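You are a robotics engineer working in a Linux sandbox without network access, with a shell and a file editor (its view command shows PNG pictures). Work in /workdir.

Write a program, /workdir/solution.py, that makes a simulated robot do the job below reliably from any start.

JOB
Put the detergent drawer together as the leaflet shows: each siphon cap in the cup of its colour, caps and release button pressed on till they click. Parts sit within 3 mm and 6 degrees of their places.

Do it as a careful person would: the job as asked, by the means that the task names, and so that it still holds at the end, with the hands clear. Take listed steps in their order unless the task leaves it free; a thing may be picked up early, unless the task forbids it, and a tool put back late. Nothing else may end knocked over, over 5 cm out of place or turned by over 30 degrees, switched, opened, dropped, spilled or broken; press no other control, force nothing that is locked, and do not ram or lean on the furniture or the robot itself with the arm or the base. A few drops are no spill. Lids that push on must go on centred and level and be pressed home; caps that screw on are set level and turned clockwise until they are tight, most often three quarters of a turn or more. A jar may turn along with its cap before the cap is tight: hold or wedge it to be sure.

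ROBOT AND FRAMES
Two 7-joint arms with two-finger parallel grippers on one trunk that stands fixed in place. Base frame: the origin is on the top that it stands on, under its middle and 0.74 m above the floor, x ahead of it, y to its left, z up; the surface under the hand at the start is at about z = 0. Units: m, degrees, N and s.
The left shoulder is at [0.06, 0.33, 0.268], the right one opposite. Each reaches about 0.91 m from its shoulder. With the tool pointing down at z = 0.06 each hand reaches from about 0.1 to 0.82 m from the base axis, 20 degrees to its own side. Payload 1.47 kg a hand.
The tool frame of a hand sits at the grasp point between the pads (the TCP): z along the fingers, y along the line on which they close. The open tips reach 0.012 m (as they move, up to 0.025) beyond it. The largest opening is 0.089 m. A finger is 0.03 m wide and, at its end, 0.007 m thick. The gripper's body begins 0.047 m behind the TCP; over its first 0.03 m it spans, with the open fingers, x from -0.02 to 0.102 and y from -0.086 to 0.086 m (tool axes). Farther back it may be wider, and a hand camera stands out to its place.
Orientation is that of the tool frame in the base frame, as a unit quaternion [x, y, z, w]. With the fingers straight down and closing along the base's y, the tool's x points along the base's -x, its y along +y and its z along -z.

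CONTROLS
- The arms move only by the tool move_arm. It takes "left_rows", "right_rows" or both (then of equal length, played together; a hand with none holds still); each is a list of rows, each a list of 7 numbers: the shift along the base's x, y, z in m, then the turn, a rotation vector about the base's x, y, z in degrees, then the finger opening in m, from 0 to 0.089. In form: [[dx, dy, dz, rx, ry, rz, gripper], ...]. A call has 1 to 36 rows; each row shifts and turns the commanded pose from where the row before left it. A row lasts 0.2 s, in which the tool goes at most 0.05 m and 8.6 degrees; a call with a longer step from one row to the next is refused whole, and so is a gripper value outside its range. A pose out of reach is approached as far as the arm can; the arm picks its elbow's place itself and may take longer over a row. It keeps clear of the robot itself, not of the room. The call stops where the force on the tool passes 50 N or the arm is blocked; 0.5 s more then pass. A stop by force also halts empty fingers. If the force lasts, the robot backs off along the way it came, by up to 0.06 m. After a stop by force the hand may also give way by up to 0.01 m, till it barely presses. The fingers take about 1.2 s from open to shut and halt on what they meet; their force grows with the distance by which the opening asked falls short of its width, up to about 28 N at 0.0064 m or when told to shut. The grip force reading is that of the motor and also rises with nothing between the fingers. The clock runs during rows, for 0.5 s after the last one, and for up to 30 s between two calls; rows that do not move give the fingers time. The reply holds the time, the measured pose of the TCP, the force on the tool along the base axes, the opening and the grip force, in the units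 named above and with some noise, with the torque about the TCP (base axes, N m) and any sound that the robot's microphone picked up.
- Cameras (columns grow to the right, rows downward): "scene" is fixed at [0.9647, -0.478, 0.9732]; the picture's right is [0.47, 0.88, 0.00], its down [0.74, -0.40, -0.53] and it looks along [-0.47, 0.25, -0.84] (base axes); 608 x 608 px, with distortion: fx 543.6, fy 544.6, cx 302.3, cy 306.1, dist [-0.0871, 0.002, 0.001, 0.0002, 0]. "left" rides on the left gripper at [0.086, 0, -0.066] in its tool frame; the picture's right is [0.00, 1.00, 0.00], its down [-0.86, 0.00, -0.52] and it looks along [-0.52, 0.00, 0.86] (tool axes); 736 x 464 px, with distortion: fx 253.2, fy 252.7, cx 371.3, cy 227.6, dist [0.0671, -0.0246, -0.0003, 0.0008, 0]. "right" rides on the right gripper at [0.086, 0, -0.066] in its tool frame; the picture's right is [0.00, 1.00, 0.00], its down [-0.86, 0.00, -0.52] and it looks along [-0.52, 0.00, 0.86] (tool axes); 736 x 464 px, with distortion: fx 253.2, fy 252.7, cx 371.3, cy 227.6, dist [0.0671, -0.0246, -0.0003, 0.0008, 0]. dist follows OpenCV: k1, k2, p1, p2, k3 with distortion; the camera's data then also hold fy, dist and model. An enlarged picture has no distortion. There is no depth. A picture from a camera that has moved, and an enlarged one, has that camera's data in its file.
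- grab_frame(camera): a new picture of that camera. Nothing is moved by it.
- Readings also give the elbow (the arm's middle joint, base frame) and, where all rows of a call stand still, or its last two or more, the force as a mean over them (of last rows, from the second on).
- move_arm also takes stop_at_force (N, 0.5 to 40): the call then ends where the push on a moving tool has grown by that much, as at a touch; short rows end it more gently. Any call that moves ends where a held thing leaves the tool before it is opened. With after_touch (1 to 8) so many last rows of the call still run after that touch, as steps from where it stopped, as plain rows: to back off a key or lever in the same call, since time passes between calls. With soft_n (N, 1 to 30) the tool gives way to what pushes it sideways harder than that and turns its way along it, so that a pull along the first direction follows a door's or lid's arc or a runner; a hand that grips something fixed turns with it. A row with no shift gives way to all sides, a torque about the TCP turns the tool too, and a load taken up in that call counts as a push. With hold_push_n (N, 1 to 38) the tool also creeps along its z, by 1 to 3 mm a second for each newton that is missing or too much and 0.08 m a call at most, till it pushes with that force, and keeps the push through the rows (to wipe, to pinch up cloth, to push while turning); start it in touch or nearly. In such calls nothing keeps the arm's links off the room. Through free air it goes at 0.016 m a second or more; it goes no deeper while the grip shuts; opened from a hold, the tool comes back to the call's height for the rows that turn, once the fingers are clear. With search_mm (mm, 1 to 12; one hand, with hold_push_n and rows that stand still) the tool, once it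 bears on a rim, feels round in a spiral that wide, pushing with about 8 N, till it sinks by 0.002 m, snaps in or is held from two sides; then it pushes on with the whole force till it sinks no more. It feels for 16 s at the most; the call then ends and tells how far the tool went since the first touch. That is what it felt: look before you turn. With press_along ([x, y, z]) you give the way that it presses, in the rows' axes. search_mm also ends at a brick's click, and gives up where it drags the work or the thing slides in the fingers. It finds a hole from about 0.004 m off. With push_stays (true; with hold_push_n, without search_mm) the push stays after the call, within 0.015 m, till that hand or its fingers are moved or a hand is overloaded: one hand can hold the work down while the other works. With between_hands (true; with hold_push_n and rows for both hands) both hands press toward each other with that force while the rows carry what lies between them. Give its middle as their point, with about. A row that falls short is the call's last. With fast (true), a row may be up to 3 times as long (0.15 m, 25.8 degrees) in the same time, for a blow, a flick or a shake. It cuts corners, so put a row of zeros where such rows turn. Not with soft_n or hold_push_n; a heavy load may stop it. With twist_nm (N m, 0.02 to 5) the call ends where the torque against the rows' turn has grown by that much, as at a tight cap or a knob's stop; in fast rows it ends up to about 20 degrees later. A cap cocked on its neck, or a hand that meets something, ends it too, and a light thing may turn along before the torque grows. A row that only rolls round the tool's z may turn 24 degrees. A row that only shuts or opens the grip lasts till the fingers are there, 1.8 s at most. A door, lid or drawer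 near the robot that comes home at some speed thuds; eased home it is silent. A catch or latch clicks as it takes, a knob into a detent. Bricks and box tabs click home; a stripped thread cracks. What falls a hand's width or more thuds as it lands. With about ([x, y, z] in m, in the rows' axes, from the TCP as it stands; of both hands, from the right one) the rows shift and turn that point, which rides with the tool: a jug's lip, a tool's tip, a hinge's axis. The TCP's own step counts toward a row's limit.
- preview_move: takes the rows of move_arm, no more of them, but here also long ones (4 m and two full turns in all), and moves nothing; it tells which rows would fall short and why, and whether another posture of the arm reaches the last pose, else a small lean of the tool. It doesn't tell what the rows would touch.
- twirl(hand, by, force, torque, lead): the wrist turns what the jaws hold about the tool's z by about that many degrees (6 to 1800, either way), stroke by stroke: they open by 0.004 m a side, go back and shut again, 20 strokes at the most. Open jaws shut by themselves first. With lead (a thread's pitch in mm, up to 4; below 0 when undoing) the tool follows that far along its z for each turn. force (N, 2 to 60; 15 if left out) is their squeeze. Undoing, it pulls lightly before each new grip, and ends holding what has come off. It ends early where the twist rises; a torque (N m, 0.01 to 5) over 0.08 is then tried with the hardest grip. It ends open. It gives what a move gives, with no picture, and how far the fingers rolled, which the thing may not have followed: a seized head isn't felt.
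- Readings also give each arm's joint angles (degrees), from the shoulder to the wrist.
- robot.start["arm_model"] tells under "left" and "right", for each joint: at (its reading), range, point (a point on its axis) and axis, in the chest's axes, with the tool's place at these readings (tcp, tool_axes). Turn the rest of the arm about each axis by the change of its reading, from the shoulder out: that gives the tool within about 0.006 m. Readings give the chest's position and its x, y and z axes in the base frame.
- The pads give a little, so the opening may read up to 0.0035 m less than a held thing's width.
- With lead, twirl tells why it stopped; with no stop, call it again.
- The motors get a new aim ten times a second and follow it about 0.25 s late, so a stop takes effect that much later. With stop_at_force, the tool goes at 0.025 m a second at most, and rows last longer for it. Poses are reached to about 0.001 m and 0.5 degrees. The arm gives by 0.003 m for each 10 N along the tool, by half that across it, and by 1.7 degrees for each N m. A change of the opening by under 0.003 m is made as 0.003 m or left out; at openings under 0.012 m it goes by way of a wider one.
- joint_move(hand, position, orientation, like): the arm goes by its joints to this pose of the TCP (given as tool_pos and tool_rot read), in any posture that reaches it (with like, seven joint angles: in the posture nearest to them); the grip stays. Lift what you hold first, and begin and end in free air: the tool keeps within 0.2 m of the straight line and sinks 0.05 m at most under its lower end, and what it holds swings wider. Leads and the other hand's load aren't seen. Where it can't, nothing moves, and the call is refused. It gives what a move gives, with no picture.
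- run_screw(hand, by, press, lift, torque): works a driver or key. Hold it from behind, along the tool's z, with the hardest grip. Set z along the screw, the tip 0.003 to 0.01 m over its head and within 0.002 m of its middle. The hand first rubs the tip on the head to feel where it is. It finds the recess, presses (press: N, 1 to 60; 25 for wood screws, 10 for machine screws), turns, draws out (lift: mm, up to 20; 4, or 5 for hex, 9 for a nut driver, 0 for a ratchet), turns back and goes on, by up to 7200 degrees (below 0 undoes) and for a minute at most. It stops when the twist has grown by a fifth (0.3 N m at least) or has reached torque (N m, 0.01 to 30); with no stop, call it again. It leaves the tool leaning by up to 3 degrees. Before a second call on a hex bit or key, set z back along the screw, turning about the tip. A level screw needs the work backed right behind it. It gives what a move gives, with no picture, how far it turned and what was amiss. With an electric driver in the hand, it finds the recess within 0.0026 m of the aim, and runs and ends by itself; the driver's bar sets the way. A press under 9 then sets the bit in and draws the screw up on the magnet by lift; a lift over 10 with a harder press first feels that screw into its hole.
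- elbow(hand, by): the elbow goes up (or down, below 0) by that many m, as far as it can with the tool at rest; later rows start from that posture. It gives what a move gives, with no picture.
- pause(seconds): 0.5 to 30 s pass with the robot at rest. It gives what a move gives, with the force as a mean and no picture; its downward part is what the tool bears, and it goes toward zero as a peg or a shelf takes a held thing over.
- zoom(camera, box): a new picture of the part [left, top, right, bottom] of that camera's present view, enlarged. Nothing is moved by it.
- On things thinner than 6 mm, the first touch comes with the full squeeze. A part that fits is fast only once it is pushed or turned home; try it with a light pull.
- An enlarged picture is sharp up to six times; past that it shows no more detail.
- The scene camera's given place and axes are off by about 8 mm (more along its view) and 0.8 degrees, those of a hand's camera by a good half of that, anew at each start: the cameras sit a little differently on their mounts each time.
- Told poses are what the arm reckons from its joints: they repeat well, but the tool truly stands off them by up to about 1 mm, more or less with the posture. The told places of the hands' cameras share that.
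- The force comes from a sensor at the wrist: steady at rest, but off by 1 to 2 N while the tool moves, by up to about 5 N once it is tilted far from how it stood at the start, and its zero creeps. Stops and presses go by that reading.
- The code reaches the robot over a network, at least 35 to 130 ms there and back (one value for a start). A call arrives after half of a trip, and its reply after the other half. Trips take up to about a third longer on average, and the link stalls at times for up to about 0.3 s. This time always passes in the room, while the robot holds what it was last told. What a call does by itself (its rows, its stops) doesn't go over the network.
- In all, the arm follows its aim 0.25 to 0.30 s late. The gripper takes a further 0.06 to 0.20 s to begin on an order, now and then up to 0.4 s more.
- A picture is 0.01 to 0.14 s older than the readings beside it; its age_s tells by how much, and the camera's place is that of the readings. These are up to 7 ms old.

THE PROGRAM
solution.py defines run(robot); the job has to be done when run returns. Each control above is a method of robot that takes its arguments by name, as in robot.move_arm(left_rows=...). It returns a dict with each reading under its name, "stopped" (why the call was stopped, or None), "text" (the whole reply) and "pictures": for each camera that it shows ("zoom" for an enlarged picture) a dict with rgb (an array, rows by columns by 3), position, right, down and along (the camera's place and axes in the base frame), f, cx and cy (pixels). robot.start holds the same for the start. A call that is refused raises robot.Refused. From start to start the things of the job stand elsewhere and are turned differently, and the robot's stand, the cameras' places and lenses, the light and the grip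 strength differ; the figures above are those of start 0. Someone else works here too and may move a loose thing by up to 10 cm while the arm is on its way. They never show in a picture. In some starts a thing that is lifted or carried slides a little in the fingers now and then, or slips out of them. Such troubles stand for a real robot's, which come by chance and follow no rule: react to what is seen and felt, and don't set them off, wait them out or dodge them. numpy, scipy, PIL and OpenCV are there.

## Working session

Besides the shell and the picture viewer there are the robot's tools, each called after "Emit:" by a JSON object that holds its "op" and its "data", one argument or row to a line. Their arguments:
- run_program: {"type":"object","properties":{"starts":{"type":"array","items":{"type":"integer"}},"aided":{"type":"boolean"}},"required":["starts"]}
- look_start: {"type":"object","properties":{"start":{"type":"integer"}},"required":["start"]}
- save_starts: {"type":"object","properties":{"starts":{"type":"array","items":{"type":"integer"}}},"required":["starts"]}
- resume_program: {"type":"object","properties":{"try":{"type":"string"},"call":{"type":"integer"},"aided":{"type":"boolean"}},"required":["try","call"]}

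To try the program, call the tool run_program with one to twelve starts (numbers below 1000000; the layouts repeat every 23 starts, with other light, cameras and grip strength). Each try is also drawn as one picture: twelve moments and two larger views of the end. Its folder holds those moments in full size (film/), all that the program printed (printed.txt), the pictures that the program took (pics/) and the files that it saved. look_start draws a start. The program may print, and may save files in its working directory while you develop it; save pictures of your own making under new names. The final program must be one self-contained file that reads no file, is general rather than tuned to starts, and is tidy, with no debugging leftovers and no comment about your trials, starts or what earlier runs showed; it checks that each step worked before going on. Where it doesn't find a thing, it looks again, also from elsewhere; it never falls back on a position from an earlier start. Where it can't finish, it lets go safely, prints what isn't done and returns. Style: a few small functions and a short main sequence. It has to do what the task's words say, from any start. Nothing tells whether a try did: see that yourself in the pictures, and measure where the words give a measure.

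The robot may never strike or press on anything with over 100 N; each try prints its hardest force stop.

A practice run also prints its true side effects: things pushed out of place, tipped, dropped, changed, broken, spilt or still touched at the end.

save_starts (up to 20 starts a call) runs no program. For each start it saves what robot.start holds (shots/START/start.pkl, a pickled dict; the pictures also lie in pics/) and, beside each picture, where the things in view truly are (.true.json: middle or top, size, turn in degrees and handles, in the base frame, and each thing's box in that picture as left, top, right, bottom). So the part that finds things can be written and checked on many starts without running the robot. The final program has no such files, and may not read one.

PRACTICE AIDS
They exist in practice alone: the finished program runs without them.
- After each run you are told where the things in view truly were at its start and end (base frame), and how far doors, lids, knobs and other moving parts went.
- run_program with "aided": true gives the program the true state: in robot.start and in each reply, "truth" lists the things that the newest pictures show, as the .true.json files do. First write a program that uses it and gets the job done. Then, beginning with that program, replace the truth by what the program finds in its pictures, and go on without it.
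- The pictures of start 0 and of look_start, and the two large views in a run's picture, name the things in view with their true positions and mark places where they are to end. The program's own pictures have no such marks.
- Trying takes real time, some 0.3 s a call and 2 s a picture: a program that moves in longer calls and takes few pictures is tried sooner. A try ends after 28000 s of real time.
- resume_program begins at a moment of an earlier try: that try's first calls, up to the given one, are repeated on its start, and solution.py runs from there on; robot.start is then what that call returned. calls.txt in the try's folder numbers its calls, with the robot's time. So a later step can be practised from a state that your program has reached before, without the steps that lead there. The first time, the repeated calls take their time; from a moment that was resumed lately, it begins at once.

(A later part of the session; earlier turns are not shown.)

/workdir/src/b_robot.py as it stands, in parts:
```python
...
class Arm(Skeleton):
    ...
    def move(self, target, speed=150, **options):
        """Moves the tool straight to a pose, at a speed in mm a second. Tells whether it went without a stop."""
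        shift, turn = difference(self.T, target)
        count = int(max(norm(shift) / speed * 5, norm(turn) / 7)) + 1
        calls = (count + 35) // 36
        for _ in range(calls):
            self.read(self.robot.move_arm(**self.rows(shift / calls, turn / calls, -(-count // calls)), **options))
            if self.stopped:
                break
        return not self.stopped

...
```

```bash
cd /workdir && W=170 tmp/lg 023_start21 334 430 | sed 's/ yaw[-0-9.]* tilt[0-9]*$//' | grep -v "fit drawer q0.[789]\|fit button" | cut -c1-170 | head -120
```

```text
[334 477 1468] mv r n7 d[0. 0. 89.4] o25.8 -> p [373.6 -244.1 120.6] F [-0.5 1. -0.9] w25.5 g0.1 
[335 478 1471] mv r n1 d[0. 0. 0.] o89.0 -> p [373.4 -243.6 120.4] F [-0.9 0.8 -1.3] w88.9 g0.1 
[335 478 1471] PICK_UP
[335 478 1471] APPROACH
[336 482 1481] joint_move r dq0.4 q[17 -18 -5 146 8 68 72] -> p [327.9 -241. 155.8] F [-0.8 0.9 -1.] w88.9 g0.0 
[337 484 1484] joint_move r dq0.8 q[37 -12 8 152 -48 63 136] -> p [365.4 -232.7 135.2] F [-0.4 0.9 -0.4] w88.9 g0.0 
[337 484 1485] LOOK button
[337 484 1485] IDENTIFY ['button'] [375. -250. 9.]
[338 484 1487] rec button q0.85 e78 c[375.1 -250. 9.4] yaw120.6 z[-0.51, 0.86, -0.0] ERR[1.1 -2. 0.4]
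[340 487 1492] mv r n8 d[0.4 -0.4 -79.4] r[-0. -0.3 0.4] o26.0 -> p [366. -232.5 55.7] F [-0.4 1.1 0.1] w25.5 g0.0 
[342 489 1496] mv r n6 d[-0.3 -0.8 -22.6] r[0. -0.1 0.1] o26.0 saf=5 -> p [365.5 -232.9 32.9] F [-0.6 1.1 -0.1] w25.5 g0.0 
[343 490 1499] mv r n1 d[0. 0. 0.] o0.0 -> p [365.7 -233.1 33.2] F [-0.5 1.2 0.] w17.5 g28.1 
[344 492 1503] mv r n8 d[0. 0. 102.7] o0.0 -> p [365.3 -233.4 106.6] F [-0.4 1. -0.2] w0.0 g22.7 stopped in row 6 (right hand): the held thing left the tool
[344 492 1503] PRINT button: it has slipped out of the fingers
[344 492 1503] RECOVER
[345 493 1506] mv r n1 d[0. 0. 0.] o8.0 -> p [365.3 -233.3 106.6] F [-0.3 1.1 0.1] w8.0 g0.0 
[346 494 1509] mv r n1 d[0. 0. 12.6] o8.0 -> p [365.1 -233.2 119.] F [-0.3 1.3 -0.2] w8.0 g0.0 
[347 496 1512] mv r n1 d[0. 0. 0.] o89.0 -> p [365.2 -233.2 118.9] F [-0.3 1.2 -0.2] w88.9 g0.0 
[347 496 1512] FACE [374.7 -250.5 18.] 260
[348 498 1515] joint_move r dq3.4 q[34 -31 -16 136 -8 74 112] -> p [373.7 -248.4 278.] F [-0.7 1. -0.9] w88.9 g0.1 
[348 498 1516] IDENTIFY ['button'] [374.7 -250.5 18.]
[349 498 1517] rec button nothing
[349 498 1517] LOOK_ROUND button 0
[349 498 1517] FACE [374.7 -250.5 0.] 330 -90.0
[350 500 1520] joint_move r dq2.8 q[31 -31 -12 128 -6 82 111] -> p [373.8 -247.5 330.6] F [-0.7 1.1 -0.8] w88.9 g0.2 
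[351 500 1522] FACE [374.7 -250.5 0.] 330 90.0
[352 505 1530] joint_move r dq0.4 q[31 -31 -12 128 -6 83 -69] -> p [373.9 -247.6 330.8] F [-0.5 1. -0.5] w88.9 g0.1 
[354 505 1534] FACE [320.3 -143. 18.] 260
[355 507 1539] joint_move r dq0.6 q[36 -31 0 137 0 74 -54] -> p [319.8 -140.6 278.] F [-0.4 1. -0.5] w88.9 g0.2 
[355 507 1539] IDENTIFY ['button'] [320.3 -143. 18.]
[356 507 1541] rec button q0.93 e118 c[318.8 -152. 9.5] yaw131.6 z[0.36, -0.93, 0.0] ERR[0.8 -2. 0.5]
[356 507 1541] PICK_UP
[356 507 1541] APPROACH
[357 512 1552] joint_move r dq1.8 q[14 -12 -10 153 47 64 -137] -> p [324.2 -166. 135.2] F [-1.1 0.7 -1.] w88.9 g0.0 
[357 512 1553] LOOK button
[357 512 1553] IDENTIFY ['button'] [318.8 -152. 9.5]
[358 512 1555] rec button q0.86 e83 c[318.7 -152.3 9.4] yaw-67.4 z[0.36, -0.93, -0.0] ERR[0.7 -2.3 0.4]
[360 515 1559] mv r n8 d[0.1 -0.5 -78.3] r[0.4 0.3 -0.2] o26.0 -> p [324.3 -166.7 56.3] F [-1.1 0.7 -1.2] w26.2 g0.0 
[362 517 1565] mv r n6 d[0.5 0.6 -22.9] r[0.3 0.1 0.2] o26.0 saf=5 -> p [324.3 -166.6 33.5] F [-1. 0.8 -1.2] w26.2 g0.1 
[363 518 1567] mv r n1 d[0. 0. 0.] o0.0 -> p [324.4 -166.6 33.7] F [-1.2 0.7 -1.1] w17.5 g27.9 
[364 520 1573] mv r n8 d[0. 0. 102.2] o0.0 -> p [324.5 -166.9 135.4] F [-1. 0.9 -1.5] w17.5 g28.0 
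[365 520 1575] SET_DOWN
[366 526 1593] joint_move r dq0.7 q[10 16 -10 120 23 85 20] -> p [395.1 -235.8 121.] F [-1.1 1.1 -1.2] w17.5 g28.2 
[368 528 1600] mv r n5 d[0.8 0.2 -77.9] r[0.2 0.4 -0.1] o0.0 -> p [396.8 -234.9 43.5] F [-0.9 1. -1.2] w17.5 g27.6 
[370 530 1605] mv r n1 d[-0.3 -0.1 -8.3] r[0.2 -0.2 -0.1] o0.0 -> p [396.2 -235.2 34.8] F [-0.6 0.9 -1.1] w17.5 g28.1 
[371 531 1610] mv r n7 d[0. 0. -6.] o0.0 saf=2 -> p [395.6 -235.6 31.2] F [-0.8 1. -0.7] w17.5 g28.2 stopped in row 7 (right hand): force by as much as was asked; the com
[372 533 1613] mv r n1 d[0. 0. 0.] o25.5 -> p [395.6 -235.6 31.1] F [-0.6 1. -1.1] w25.5 g0.1 
[373 535 1617] mv r n7 d[0. 0. 89.2] o25.5 -> p [395.7 -235.1 120.7] F [-0.8 1. -1.3] w25.5 g0.0 
[374 537 1619] mv r n1 d[0. 0. 0.] o89.0 -> p [395.8 -235.2 120.3] F [-0.6 1. -1.5] w88.9 g0.0 
[374 537 1619] PICK_UP
[374 537 1619] APPROACH
[375 540 1626] joint_move r dq0.7 q[19 -18 0 152 0 46 19] -> p [380.2 -222. 136.4] F [-0.4 1. -0.8] w88.9 g0.0 
[375 540 1626] LOOK button
[375 540 1626] IDENTIFY ['button'] [375. -225. 13.]
[376 540 1628] rec button q0.96 e125 c[375.1 -224.9 13.1] yaw10.5 z[0.0, 0.0, 1.0] ERR[1.1 -1.9 0.1]
[378 543 1634] mv r n8 d[-0.5 -0.5 -76.9] r[0. 0.2 -0.4] o26.0 -> p [379.6 -223.8 58.7] F [-0.6 1. -0.5] w26.2 g0.1 
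[380 544 1637] mv r n1 d[1.1 0.6 0.4] r[0.1 0. 0.1] o26.0 -> p [380.6 -222.3 59.2] F [-0.6 1.1 -0.6] w26.2 g0.1 
[381 546 1642] mv r n6 d[0.1 -0.9 -22.7] r[-0. 0.1 -0.] o26.0 saf=5 -> p [380.5 -223. 37.] F [-0.5 1.1 -0.6] w26.2 g0.0 
[382 547 1645] mv r n1 d[0. 0. 0.] o0.0 -> p [380.5 -223. 37.] F [-0.5 1.1 -0.5] w17.8 g28.1 
[383 549 1651] mv r n7 d[0. 0. 89.8] o0.0 -> p [380.4 -223.3 126.7] F [-0.5 1. -0.7] w17.8 g27.7 
[384 549 1654] INSERT button
[385 552 1663] joint_move r dq1.9 q[28 -26 -16 157 79 -4 -37] -> p [488.9 -319.2 222.4] F [-0.6 1.1 -0.3] w17.5 g27.4 
[386 552 1665] joint_move REFUSED it found no way there; nothing moved [34. -34. -30. 162. 158. -51. -92.]
[387 552 1665] joint_move REFUSED it found no way there; nothing moved [31. -30. -23. 159. 119. -27. -64.]
[388 554 1669] joint_move r dq1.5 q[29 -28 -19 159 98 -16 -49] -> p [448.3 -379.4 201.1] F [-0.5 1.3 -0.4] w17.5 g28.3 
[389 556 1676] joint_move r dq1.9 q[35 -35 -30 162 157 -51 -90] -> p [197.2 -361.2 128.3] F [-0.5 0.9 -0.7] w17.5 g27.6 
[389 556 1676] LINE_UP button 17
[392 558 1687] mv r n3 d[-0. -0.7 -47.9] r[0.3 0.3 -0.2] o0.0 -> p [197.6 -362.8 79.5] F [-0.6 0.9 -0.5] w17.5 g28.0 
[395 560 1696] mv r n1 d[0. 0.4 0.6] r[0. 0.3 -0.1] o0.0 -> p [197.2 -361.6 80.6] F [-0.5 0.9 -0.8] w17.5 g27.8 
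[395 560 1696] LOWER 11
[396 562 1703] mv r n10 d[0. 0. -11.] o0.0 saf=2.5 -> p [197.2 -361.8 69.4] F [-0.4 0.9 -0.6] w17.5 g28.7 
[398 563 1708] mv r n1 d[0. 0. 0.] o25.5 -> p [197.2 -361.8 69.4] F [-0.4 1. -0.6] w25.5 g0.0 
[399 565 1712] mv r n4 d[0. 0. 46.1] o25.5 -> p [196.7 -362.6 115.8] F [-0.5 1.1 -0.9] w25.5 g0.0 
[400 567 1716] mv r n1 d[0. 0. 0.] o89.0 -> p [196.8 -362.6 115.6] F [-0.4 1. -0.9] w88.9 g0.0 
[400 567 1716] -> True 6.0 [0.6 0.2 5.9]
[400 567 1717] LOOK_AT_SEAT button
[402 567 1721] -> True 1.0 [0.6 0.2 0.7]
[402 567 1721] PRESS button
[403 575 1740] joint_move r dq250.4 q[-25 -53 -5 136 -108 -55 -163] -> p [354.4 -243.3 552.3] F [-0.5 1. -0.3] w88.9 g0.0 
[404 577 1743] joint_move r dq2.0 q[-7 -62 3 126 -49 -46 -126] -> p [158. -139.4 850.6] F [-0.7 1.2 -0.9] w88.9 g0.0 
[405 580 1750] joint_move r dq63.6 q[75 -50 36 99 43 -67 -137] -> p [-86.9 -369.9 950.6] F [-0.7 1.4 -0.8] w88.9 g0.1 
[406 583 1756] joint_move r dq68.9 q[105 -44 60 99 60 -76 -13] -> p [-167.7 -411.1 866.9] F [-0.8 1.3 -1.1] w88.9 g0.0 
[407 584 1758] joint_move r dq73.5 q[99 -40 70 97 57 -83 15] -> p [-208.4 -416.2 838.8] F [-0.8 1.2 -0.8] w88.9 g0.0 
[408 586 1761] joint_move r dq2.7 q[80 -40 46 114 83 -74 -3] -> p [-16.5 -118.4 763.4] F [-0.5 0.3 -0.5] w88.9 g0.1 
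[409 591 1774] joint_move r dq120.1 q[-10 -45 -41 109 76 61 21] -> p [288.8 -610.6 758.5] F [-0.5 1.1 -0.5] w88.9 g0.1 
[410 593 1778] joint_move r dq2.9 q[29 -57 -29 90 106 3 -32] -> p [229.9 -651. 913.] F [-0.5 1. -0.2] w88.9 g0.0 
[411 595 1784] joint_move r dq3.9 q[75 -72 -13 70 128 -60 -85] -> p [288.6 -610.4 758.7] F [-0.5 0.9 -0.5] w88.9 g0.2 
[412 597 1789] joint_move r dq2.1 q[56 -54 -21 116 142 -57 -71] -> p [381. -344.1 507.4] F [-0.5 1. -0.4] w88.9 g0.1 
[413 600 1797] joint_move r dq91.6 q[132 -56 17 108 56 -78 -69] -> p [170.9 -333.6 882.] F [-0.6 1.2 -0.7] w88.9 g0.1 
[414 602 1799] joint_move r dq37.8 q[125 -56 30 98 72 -55 -96] -> p [35. -362. 931.8] F [-0.8 1.1 -1.3] w88.9 g0.1 
[415 604 1802] joint_move r dq130.4 q[118 -18 65 91 24 -41 -107] -> p [-388.5 -444.4 898.9] F [-0.8 1.2 -1.3] w88.9 g0.1 
[416 606 1807] joint_move r dq25.6 q[102 -35 48 82 89 -25 -139] -> p [-278. -229.6 923.4] F [-1. 1. -1.7] w88.9 g0.0 
[417 609 1812] joint_move r dq146.3 q[47 4 162 87 27 -48 -140] -> p [-387.7 -444.6 899.4] F [-0.8 1.3 -1.4] w88.9 g0.1 
[418 612 1818] joint_move r dq4.9 q[123 -5 162 6 69 -23 -97] -> p [-60.2 -397. 1115.9] F [-0.8 1.4 -1.6] w88.9 g0.1 
[419 613 1822] joint_move r dq16.1 q[112 -14 134 20 88 -25 -80] -> p [-88.5 -582.7 1071.3] F [-0.6 1.2 -0.7] w88.9 g0.1 
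[420 616 1828] joint_move r dq6.3 q[111 -29 60 49 121 -26 -44] -> p [-245. -437.6 996.] F [-0.9 1.1 -1.3] w88.9 g0.0 
[421 618 1832] joint_move r dq10.6 q[110 -46 -13 74 156 -28 -8] -> p [201.9 -132.2 905.3] F [-1.2 0.8 -1.3] w88.9 g0.0 
[422 620 1839] joint_move r dq3.1 q[74 -41 -21 118 155 -40 -31] -> p [368.3 -109.2 473.] F [-0.7 0.9 -0.9] w88.9 g0.2 
[423 624 1847] joint_move r dq7.5 q[42 -30 -37 80 162 1 -54] -> p [485.2 -484.5 871.5] F [-0.6 1. -0.4] w88.9 g0.0 
[424 626 1849] joint_move r dq7.6 q[42 -31 -37 80 161 1 -54] -> p [484.5 -485.7 871.5] F [-0.6 1.1 -0.6] w88.9 g0.0 
[425 628 1852] joint_move r dq6.6 q[40 -34 -33 122 154 -26 -51] -> p [504.9 -365.3 420.1] F [-0.4 1.1 -0.1] w88.9 g0.0 
[426 631 1859] joint_move r dq0.5 q[26 -26 -5 73 140 -44 -49] -> p [426.6 -370.2 797.7] F [-0.1 0.9 -0.7] w88.9 g0.1 
[426 631 1859] PRINT button: no way there
[426 631 1859] RECOVER
[426 631 1860] LOOK_AT_SEAT button
[427 631 1861] fit drawer q0.00 e-1000 c[256.1 -418.5 22.4] yaw114.1 z[-0.0, -0.0, 1.0] d[0. 0. 0.] ERR[0.1 -2.5 -0.6]
[427 631 1861] fit drawer q0.00 e-1000 c[256.1 -418.5 22.4] yaw114.1 z[-0.0, -0.0, 1.0] d[0. 0. 0.] ERR[0.1 -2.5 -0.6]
[427 631 1861] PRINT button: the drawer is not where it was
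[427 631 1861] RECOVER
[427 631 1861] LOOK_ROUND drawer 0
[427 631 1861] FACE [256.1 -418.5 0.] 330 -95.0
[428 634 1865] joint_move r dq89.4 q[86 -42 -22 76 114 -45 -81] -> p [445.1 -322.5 819.5] F [-0.7 0.9 -0.6] w88.9 g0.0 
[429 635 1868] joint_move r dq99.6 q[106 -47 -13 74 111 -52 -107] -> p [378.1 -250.3 843.2] F [-0.8 1.1 -1.1] w88.9 g0.0 
[430 636 1870] joint_move r dq96.8 q[138 -45 -2 74 84 -67 -116] -> p [312.7 -192.1 875.7] F [-0.7 0.8 -1.2] w88.9 g0.1 
```

```bash
cd /workdir && for f in runs/01[5-9]*/log.txt runs/023*/log.txt; do grep -H "left the tool" $f | sed 's/  */ /g; s/runs.//; s/.log.txt//' | cut -c1-150; done; echo; for s in 2 5; do echo == $s; grep -E "LOWER|hold_push|saf|stop_at_force=2.5|stop_at_force=25|stop_at_force=40|FIT_PART" runs/023_start$s/log.txt | sed 's/  */ /g; s/ r\[0. 0. 0.\]//; s/move_arm//; s/-> p.*F/F/; s/stopped in row/row/; s/(right hand).*measured one//' | cut -c1-110 | grep -v LOWER | head -50; done
```

```text
016_start9:[ 132 185 624] move_arm r n7 d[ 0. 0. 90.4] r[0. 0. 0.] o0.0 -> p [ 260.2 -423.7 106.3] F [ 0.3 0.4 -0.1] w0.0 g22.6 stopped in row 6 (righ
016_start9:[ 132 185 624] PRINT green cup: stopped in row 6 (right hand): the held thing left the tool; the commanded pose is now the measured one
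017_start14:[ 12 88 187] joint_move r dq0.4 q[ 60 -20 -45 140 150 -50 -100] -> p [ 341.3 -349.6 175.7] F [ 0. 0.3 -0.2] w0.0 g19.4 stopped (right hand
023_start21:[ 344 492 1503] move_arm r n8 d[ 0. 0. 102.7] r[0. 0. 0.] o0.0 -> p [ 365.3 -233.4 106.6] F [-0.4 1. -0.2] w0.0 g22.7 stopped in row 6 (ri
023_start9:[ 68 98 289] move_arm r n30 d[ 0. 0. -35.5] r[0. 0. 0.] o0.0 stop_at_force=2.5 -> p [ 332.7 -296.9 107.8] F [ 0.4 0.1 -0.2] w0.0 g8.6 stopp

== 2
[ 44 68 196] FIT_PART divider
[ 61 88 270]  r n20 d[ 0. 0. -23.] o0.0 stop_at_force=2.5 F [-0.1 0.4 -0.6] w32.0 g22.0 
[ 62 93 283]  r n20 d[ 0. 0. -23.] o0.0 stop_at_force=2.5 F [-0.1 0.1 -0.4] w32.0 g21.9 
[ 68 97 298] FIT_PART flap
[ 85 121 386]  r n34 d[ 0. 0. -40.] o0.0 stop_at_force=2.5 F [-0.1 0.5 -0.3] w23.9 g21.6 
[ 91 126 402] FIT_PART blue cup
[ 108 149 471]  r n26 d[ 0. 0. -30.] o0.0 stop_at_force=2.5 F [ 0.2 0.3 -0.3] w2.9 g19.1 
[ 109 155 489]  r n26 d[ 0. 0. -30.] o0.0 stop_at_force=2.5 F [0.4 0. 0.4] w2.9 g19.2 row 26 (right hand): the
[ 115 160 504] FIT_PART green cup
[ 140 189 597]  r n24 d[ 0. 0. -28.5] o0.0 stop_at_force=2.5 F [ 0.2 0.6 -0.3] w7.9 g21.7 
[ 141 195 614]  r n24 d[ 0. 0. -28.5] o0.0 stop_at_force=2.5 F [ 0.1 0.3 -0.6] w7.9 g22.2 
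[ 147 200 633] FIT_PART blue cap
[ 204 285 905]  r n17 d[ 0. 0. -20.] o0.0 stop_at_force=2.5 F [ 0.2 0.2 -0.1] w16.0 g21.3 
[ 213 296 943]  r n17 d[ 0. 0. -26.1] o0.0 stop_at_force=25 F [-0.1 0.2 3. ] w0.0 g15.4 row 13 (right hand): t
[ 214 299 960]  r n14 d[ 0. 0. -21.5] o0.0 stop_at_force=40 F [-1.1 -0.8 4. ] w0.0 g18.1 heard: snap / row 14 
[ 216 302 966] FIT_PART green cap
[ 253 354 1130]  r n17 d[ 0. 0. -20.] o0.0 stop_at_force=2.5 F [ 0. 0.2 -0.2] w16.0 g21.9 
[ 262 366 1164]  r n17 d[ 0. 0. -26.9] o0.0 stop_at_force=25 F [0.5 0.3 1.3] w0.0 g15.6 heard: snap / row 13 (
[ 264 369 1171] FIT_PART cover
[ 315 425 1334]  r n24 d[ 0. 0. -28.] o0.0 stop_at_force=2.5 F [0.1 0.2 0.1] w5.9 g20.8 row 24 (right hand): t
[ 321 429 1351] FIT_PART button
[ 375 511 1603]  r n10 d[ 0. 0. -11.] r[ 0. -0. 0.] o0.0 stop_at_force=2.5 F [0.2 0.2 0. ] w17.6 g21.7 row 9 (
[ 376 514 1620]  r n12 d[0. 0. 0.] o0.0 hold_push_n=2.5 press_along=[0, 0, -1] F [ 0. -0.2 1.9] w17.6 g22.0 
[ 378 517 1628]  r n4 d[0. 0. 4.3] o0.0 stop_at_force=2.5 F [ 0.3 0.7 -0.3] w17.6 g21.7 
[ 387 528 1660]  r n17 d[ 0. 0. -27.] o0.0 stop_at_force=25 F [0.6 0.2 1.4] w0.0 g16.1 heard: snap / row 13 (r
[ 389 532 1669] FIT_PART front
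[ 406 551 1729]  r n19 d[ 0. 0. -22.] o0.0 stop_at_force=2.5 F [0.5 0.5 0.5] w19.6 g21.9 row 8 (right hand): t
[ 407 554 1742]  r n12 d[0. 0. 0.] o0.0 hold_push_n=2.5 press_along=[0, 0, -1] F [-0.3 -0.1 -0.8] w19.6 g21.7 
[ 409 561 1768]  r n27 d[ 0. 0. -31.5] o0.0 stop_at_force=2.5 F [ 0. 0.7 -0.9] w19.6 g22.3 
== 5
[ 42 61 174] FIT_PART divider
[ 59 79 239]  r n20 d[ 0. 0. -23.] o0.0 stop_at_force=2.5 F [ 0.1 -0.3 0.4] w32.0 g28.1 row 7 (right hand): th
[ 60 82 253]  r n12 d[0. 0. 0.] o0.0 hold_push_n=2.5 press_along=[0, 0, -1] F [ 0.2 -0.2 -0.2] w32.0 g28.1 
[ 62 89 272]  r n26 d[ 0. 0. -31.] o0.0 stop_at_force=2.5 F [ 0.2 -0.3 0.1] w32.0 g27.9 
[ 68 93 287] FIT_PART flap
[ 86 118 377]  r n34 d[ 0. 0. -40.] o0.0 stop_at_force=2.5 F [ 0.2 -0.2 0.2] w24.0 g27.8 
[ 92 122 390] FIT_PART blue cup
[ 109 147 465]  r n26 d[ 0. 0. -30.] o0.0 stop_at_force=2.5 F [ 0.2 -0.3 0. ] w2.9 g25.0 
[ 110 153 479]  r n26 d[ 0. 0. -30.] o0.0 stop_at_force=2.5 F [ 0. -0.5 0.7] w2.9 g24.8 row 26 (right hand): t
[ 116 158 494] FIT_PART green cup
[ 133 181 568]  r n26 d[ 0. 0. -30.] o0.0 stop_at_force=2.5 F [ 0.2 -0.3 -0.2] w8.0 g27.8 
[ 134 187 584]  r n26 d[ 0. 0. -30.] o0.0 stop_at_force=2.5 F [-0.1 -0.1 0.6] w8.0 g28.1 row 26 (right hand): 
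[ 140 192 600] FIT_PART blue cap
[ 200 285 900]  r n17 d[ 0. 0. -20.] o0.0 stop_at_force=2.5 F [ 0.1 -0.2 0. ] w15.7 g27.6 row 7 (right hand): 
[ 201 288 911]  r n12 d[0. 0. 0.] o0.0 hold_push_n=2.5 press_along=[0, 0, -1] F [ 0. -0.3 0. ] w15.7 g28.5 
[ 203 290 919]  r n4 d[ 0. 0. -3.6] o0.0 stop_at_force=2.5 F [-0.2 -0.2 -0.2] w15.7 g28.2 
[ 212 301 953]  r n16 d[ 0. 0. -25.] o0.0 stop_at_force=25 F [0.3 0.5 1.9] w0.0 g22.5 heard: snap / row 11 (ri
[ 214 305 961] FIT_PART green cap
[ 250 356 1117]  r n17 d[ 0. 0. -20.] o0.0 stop_at_force=2.5 F [ 0. -0.2 -0.1] w16.0 g28.6 
[ 259 368 1151]  r n18 d[ 0. 0. -27.2] o0.0 stop_at_force=25 F [-0.6 0. 2.1] w0.0 g22.0 heard: snap / row 11 (
[ 261 371 1159] FIT_PART cover
[ 278 394 1232]  r n24 d[ 0. 0. -28.] r[-0. -0. 0.] o0.0 stop_at_force=2.5 F [-0.2 0. 0.5] w6.1 g27.1 row 24 (
[ 284 398 1250] FIT_PART button
[ 327 455 1429]  r n10 d[ 0. 0. -11.] r[-0. 0. -0.] o0.0 stop_at_force=2.5 F [-0.4 0.3 0.2] w17.6 g27.9 row 8 
[ 328 458 1441]  r n12 d[0. 0. 0.] o0.0 hold_push_n=2.5 press_along=[0, 0, -1] F [-0.1 0.4 2.5] w17.6 g27.9 
[ 330 460 1451]  r n4 d[0. 0. 4.7] o0.0 stop_at_force=2.5 F [-0.1 0.3 0.2] w17.6 g28.6 
[ 339 472 1482]  r n19 d[ 0. 0. -28.9] o0.0 stop_at_force=25 F [0.2 0.3 1.5] w0.0 g22.1 heard: snap / row 14 (
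[ 341 476 1489] FIT_PART front
[ 358 497 1554]  r n19 d[ 0. 0. -22.] o0.0 stop_at_force=2.5 F [-0.4 0.1 0.5] w19.5 g27.6 row 11 (right hand):
[ 359 500 1568]  r n12 d[0. 0. 0.] o0.0 hold_push_n=2.5 press_along=[0, 0, -1] F [-0.4 0.1 1.1] w19.5 g27.9 
[ 361 502 1576]  r n29 d[ 0. 0. -34.5] o0.0 stop_at_force=2.5 F [-0.2 0.2 0.4] w19.5 g28.4 row 3 (right hand):
[ 362 505 1593]  r n12 d[0. 0. 0.] o0.0 hold_push_n=2.5 press_along=[0, 0, -1] F [-0.5 -0.5 -0.8] w19.5 g27.9 
[ 364 512 1616]  r n28 d[ 0. 0. -33.1] o0.0 stop_at_force=2.5 F [-0.2 0.2 -0.5] w19.5 g28.6 
```

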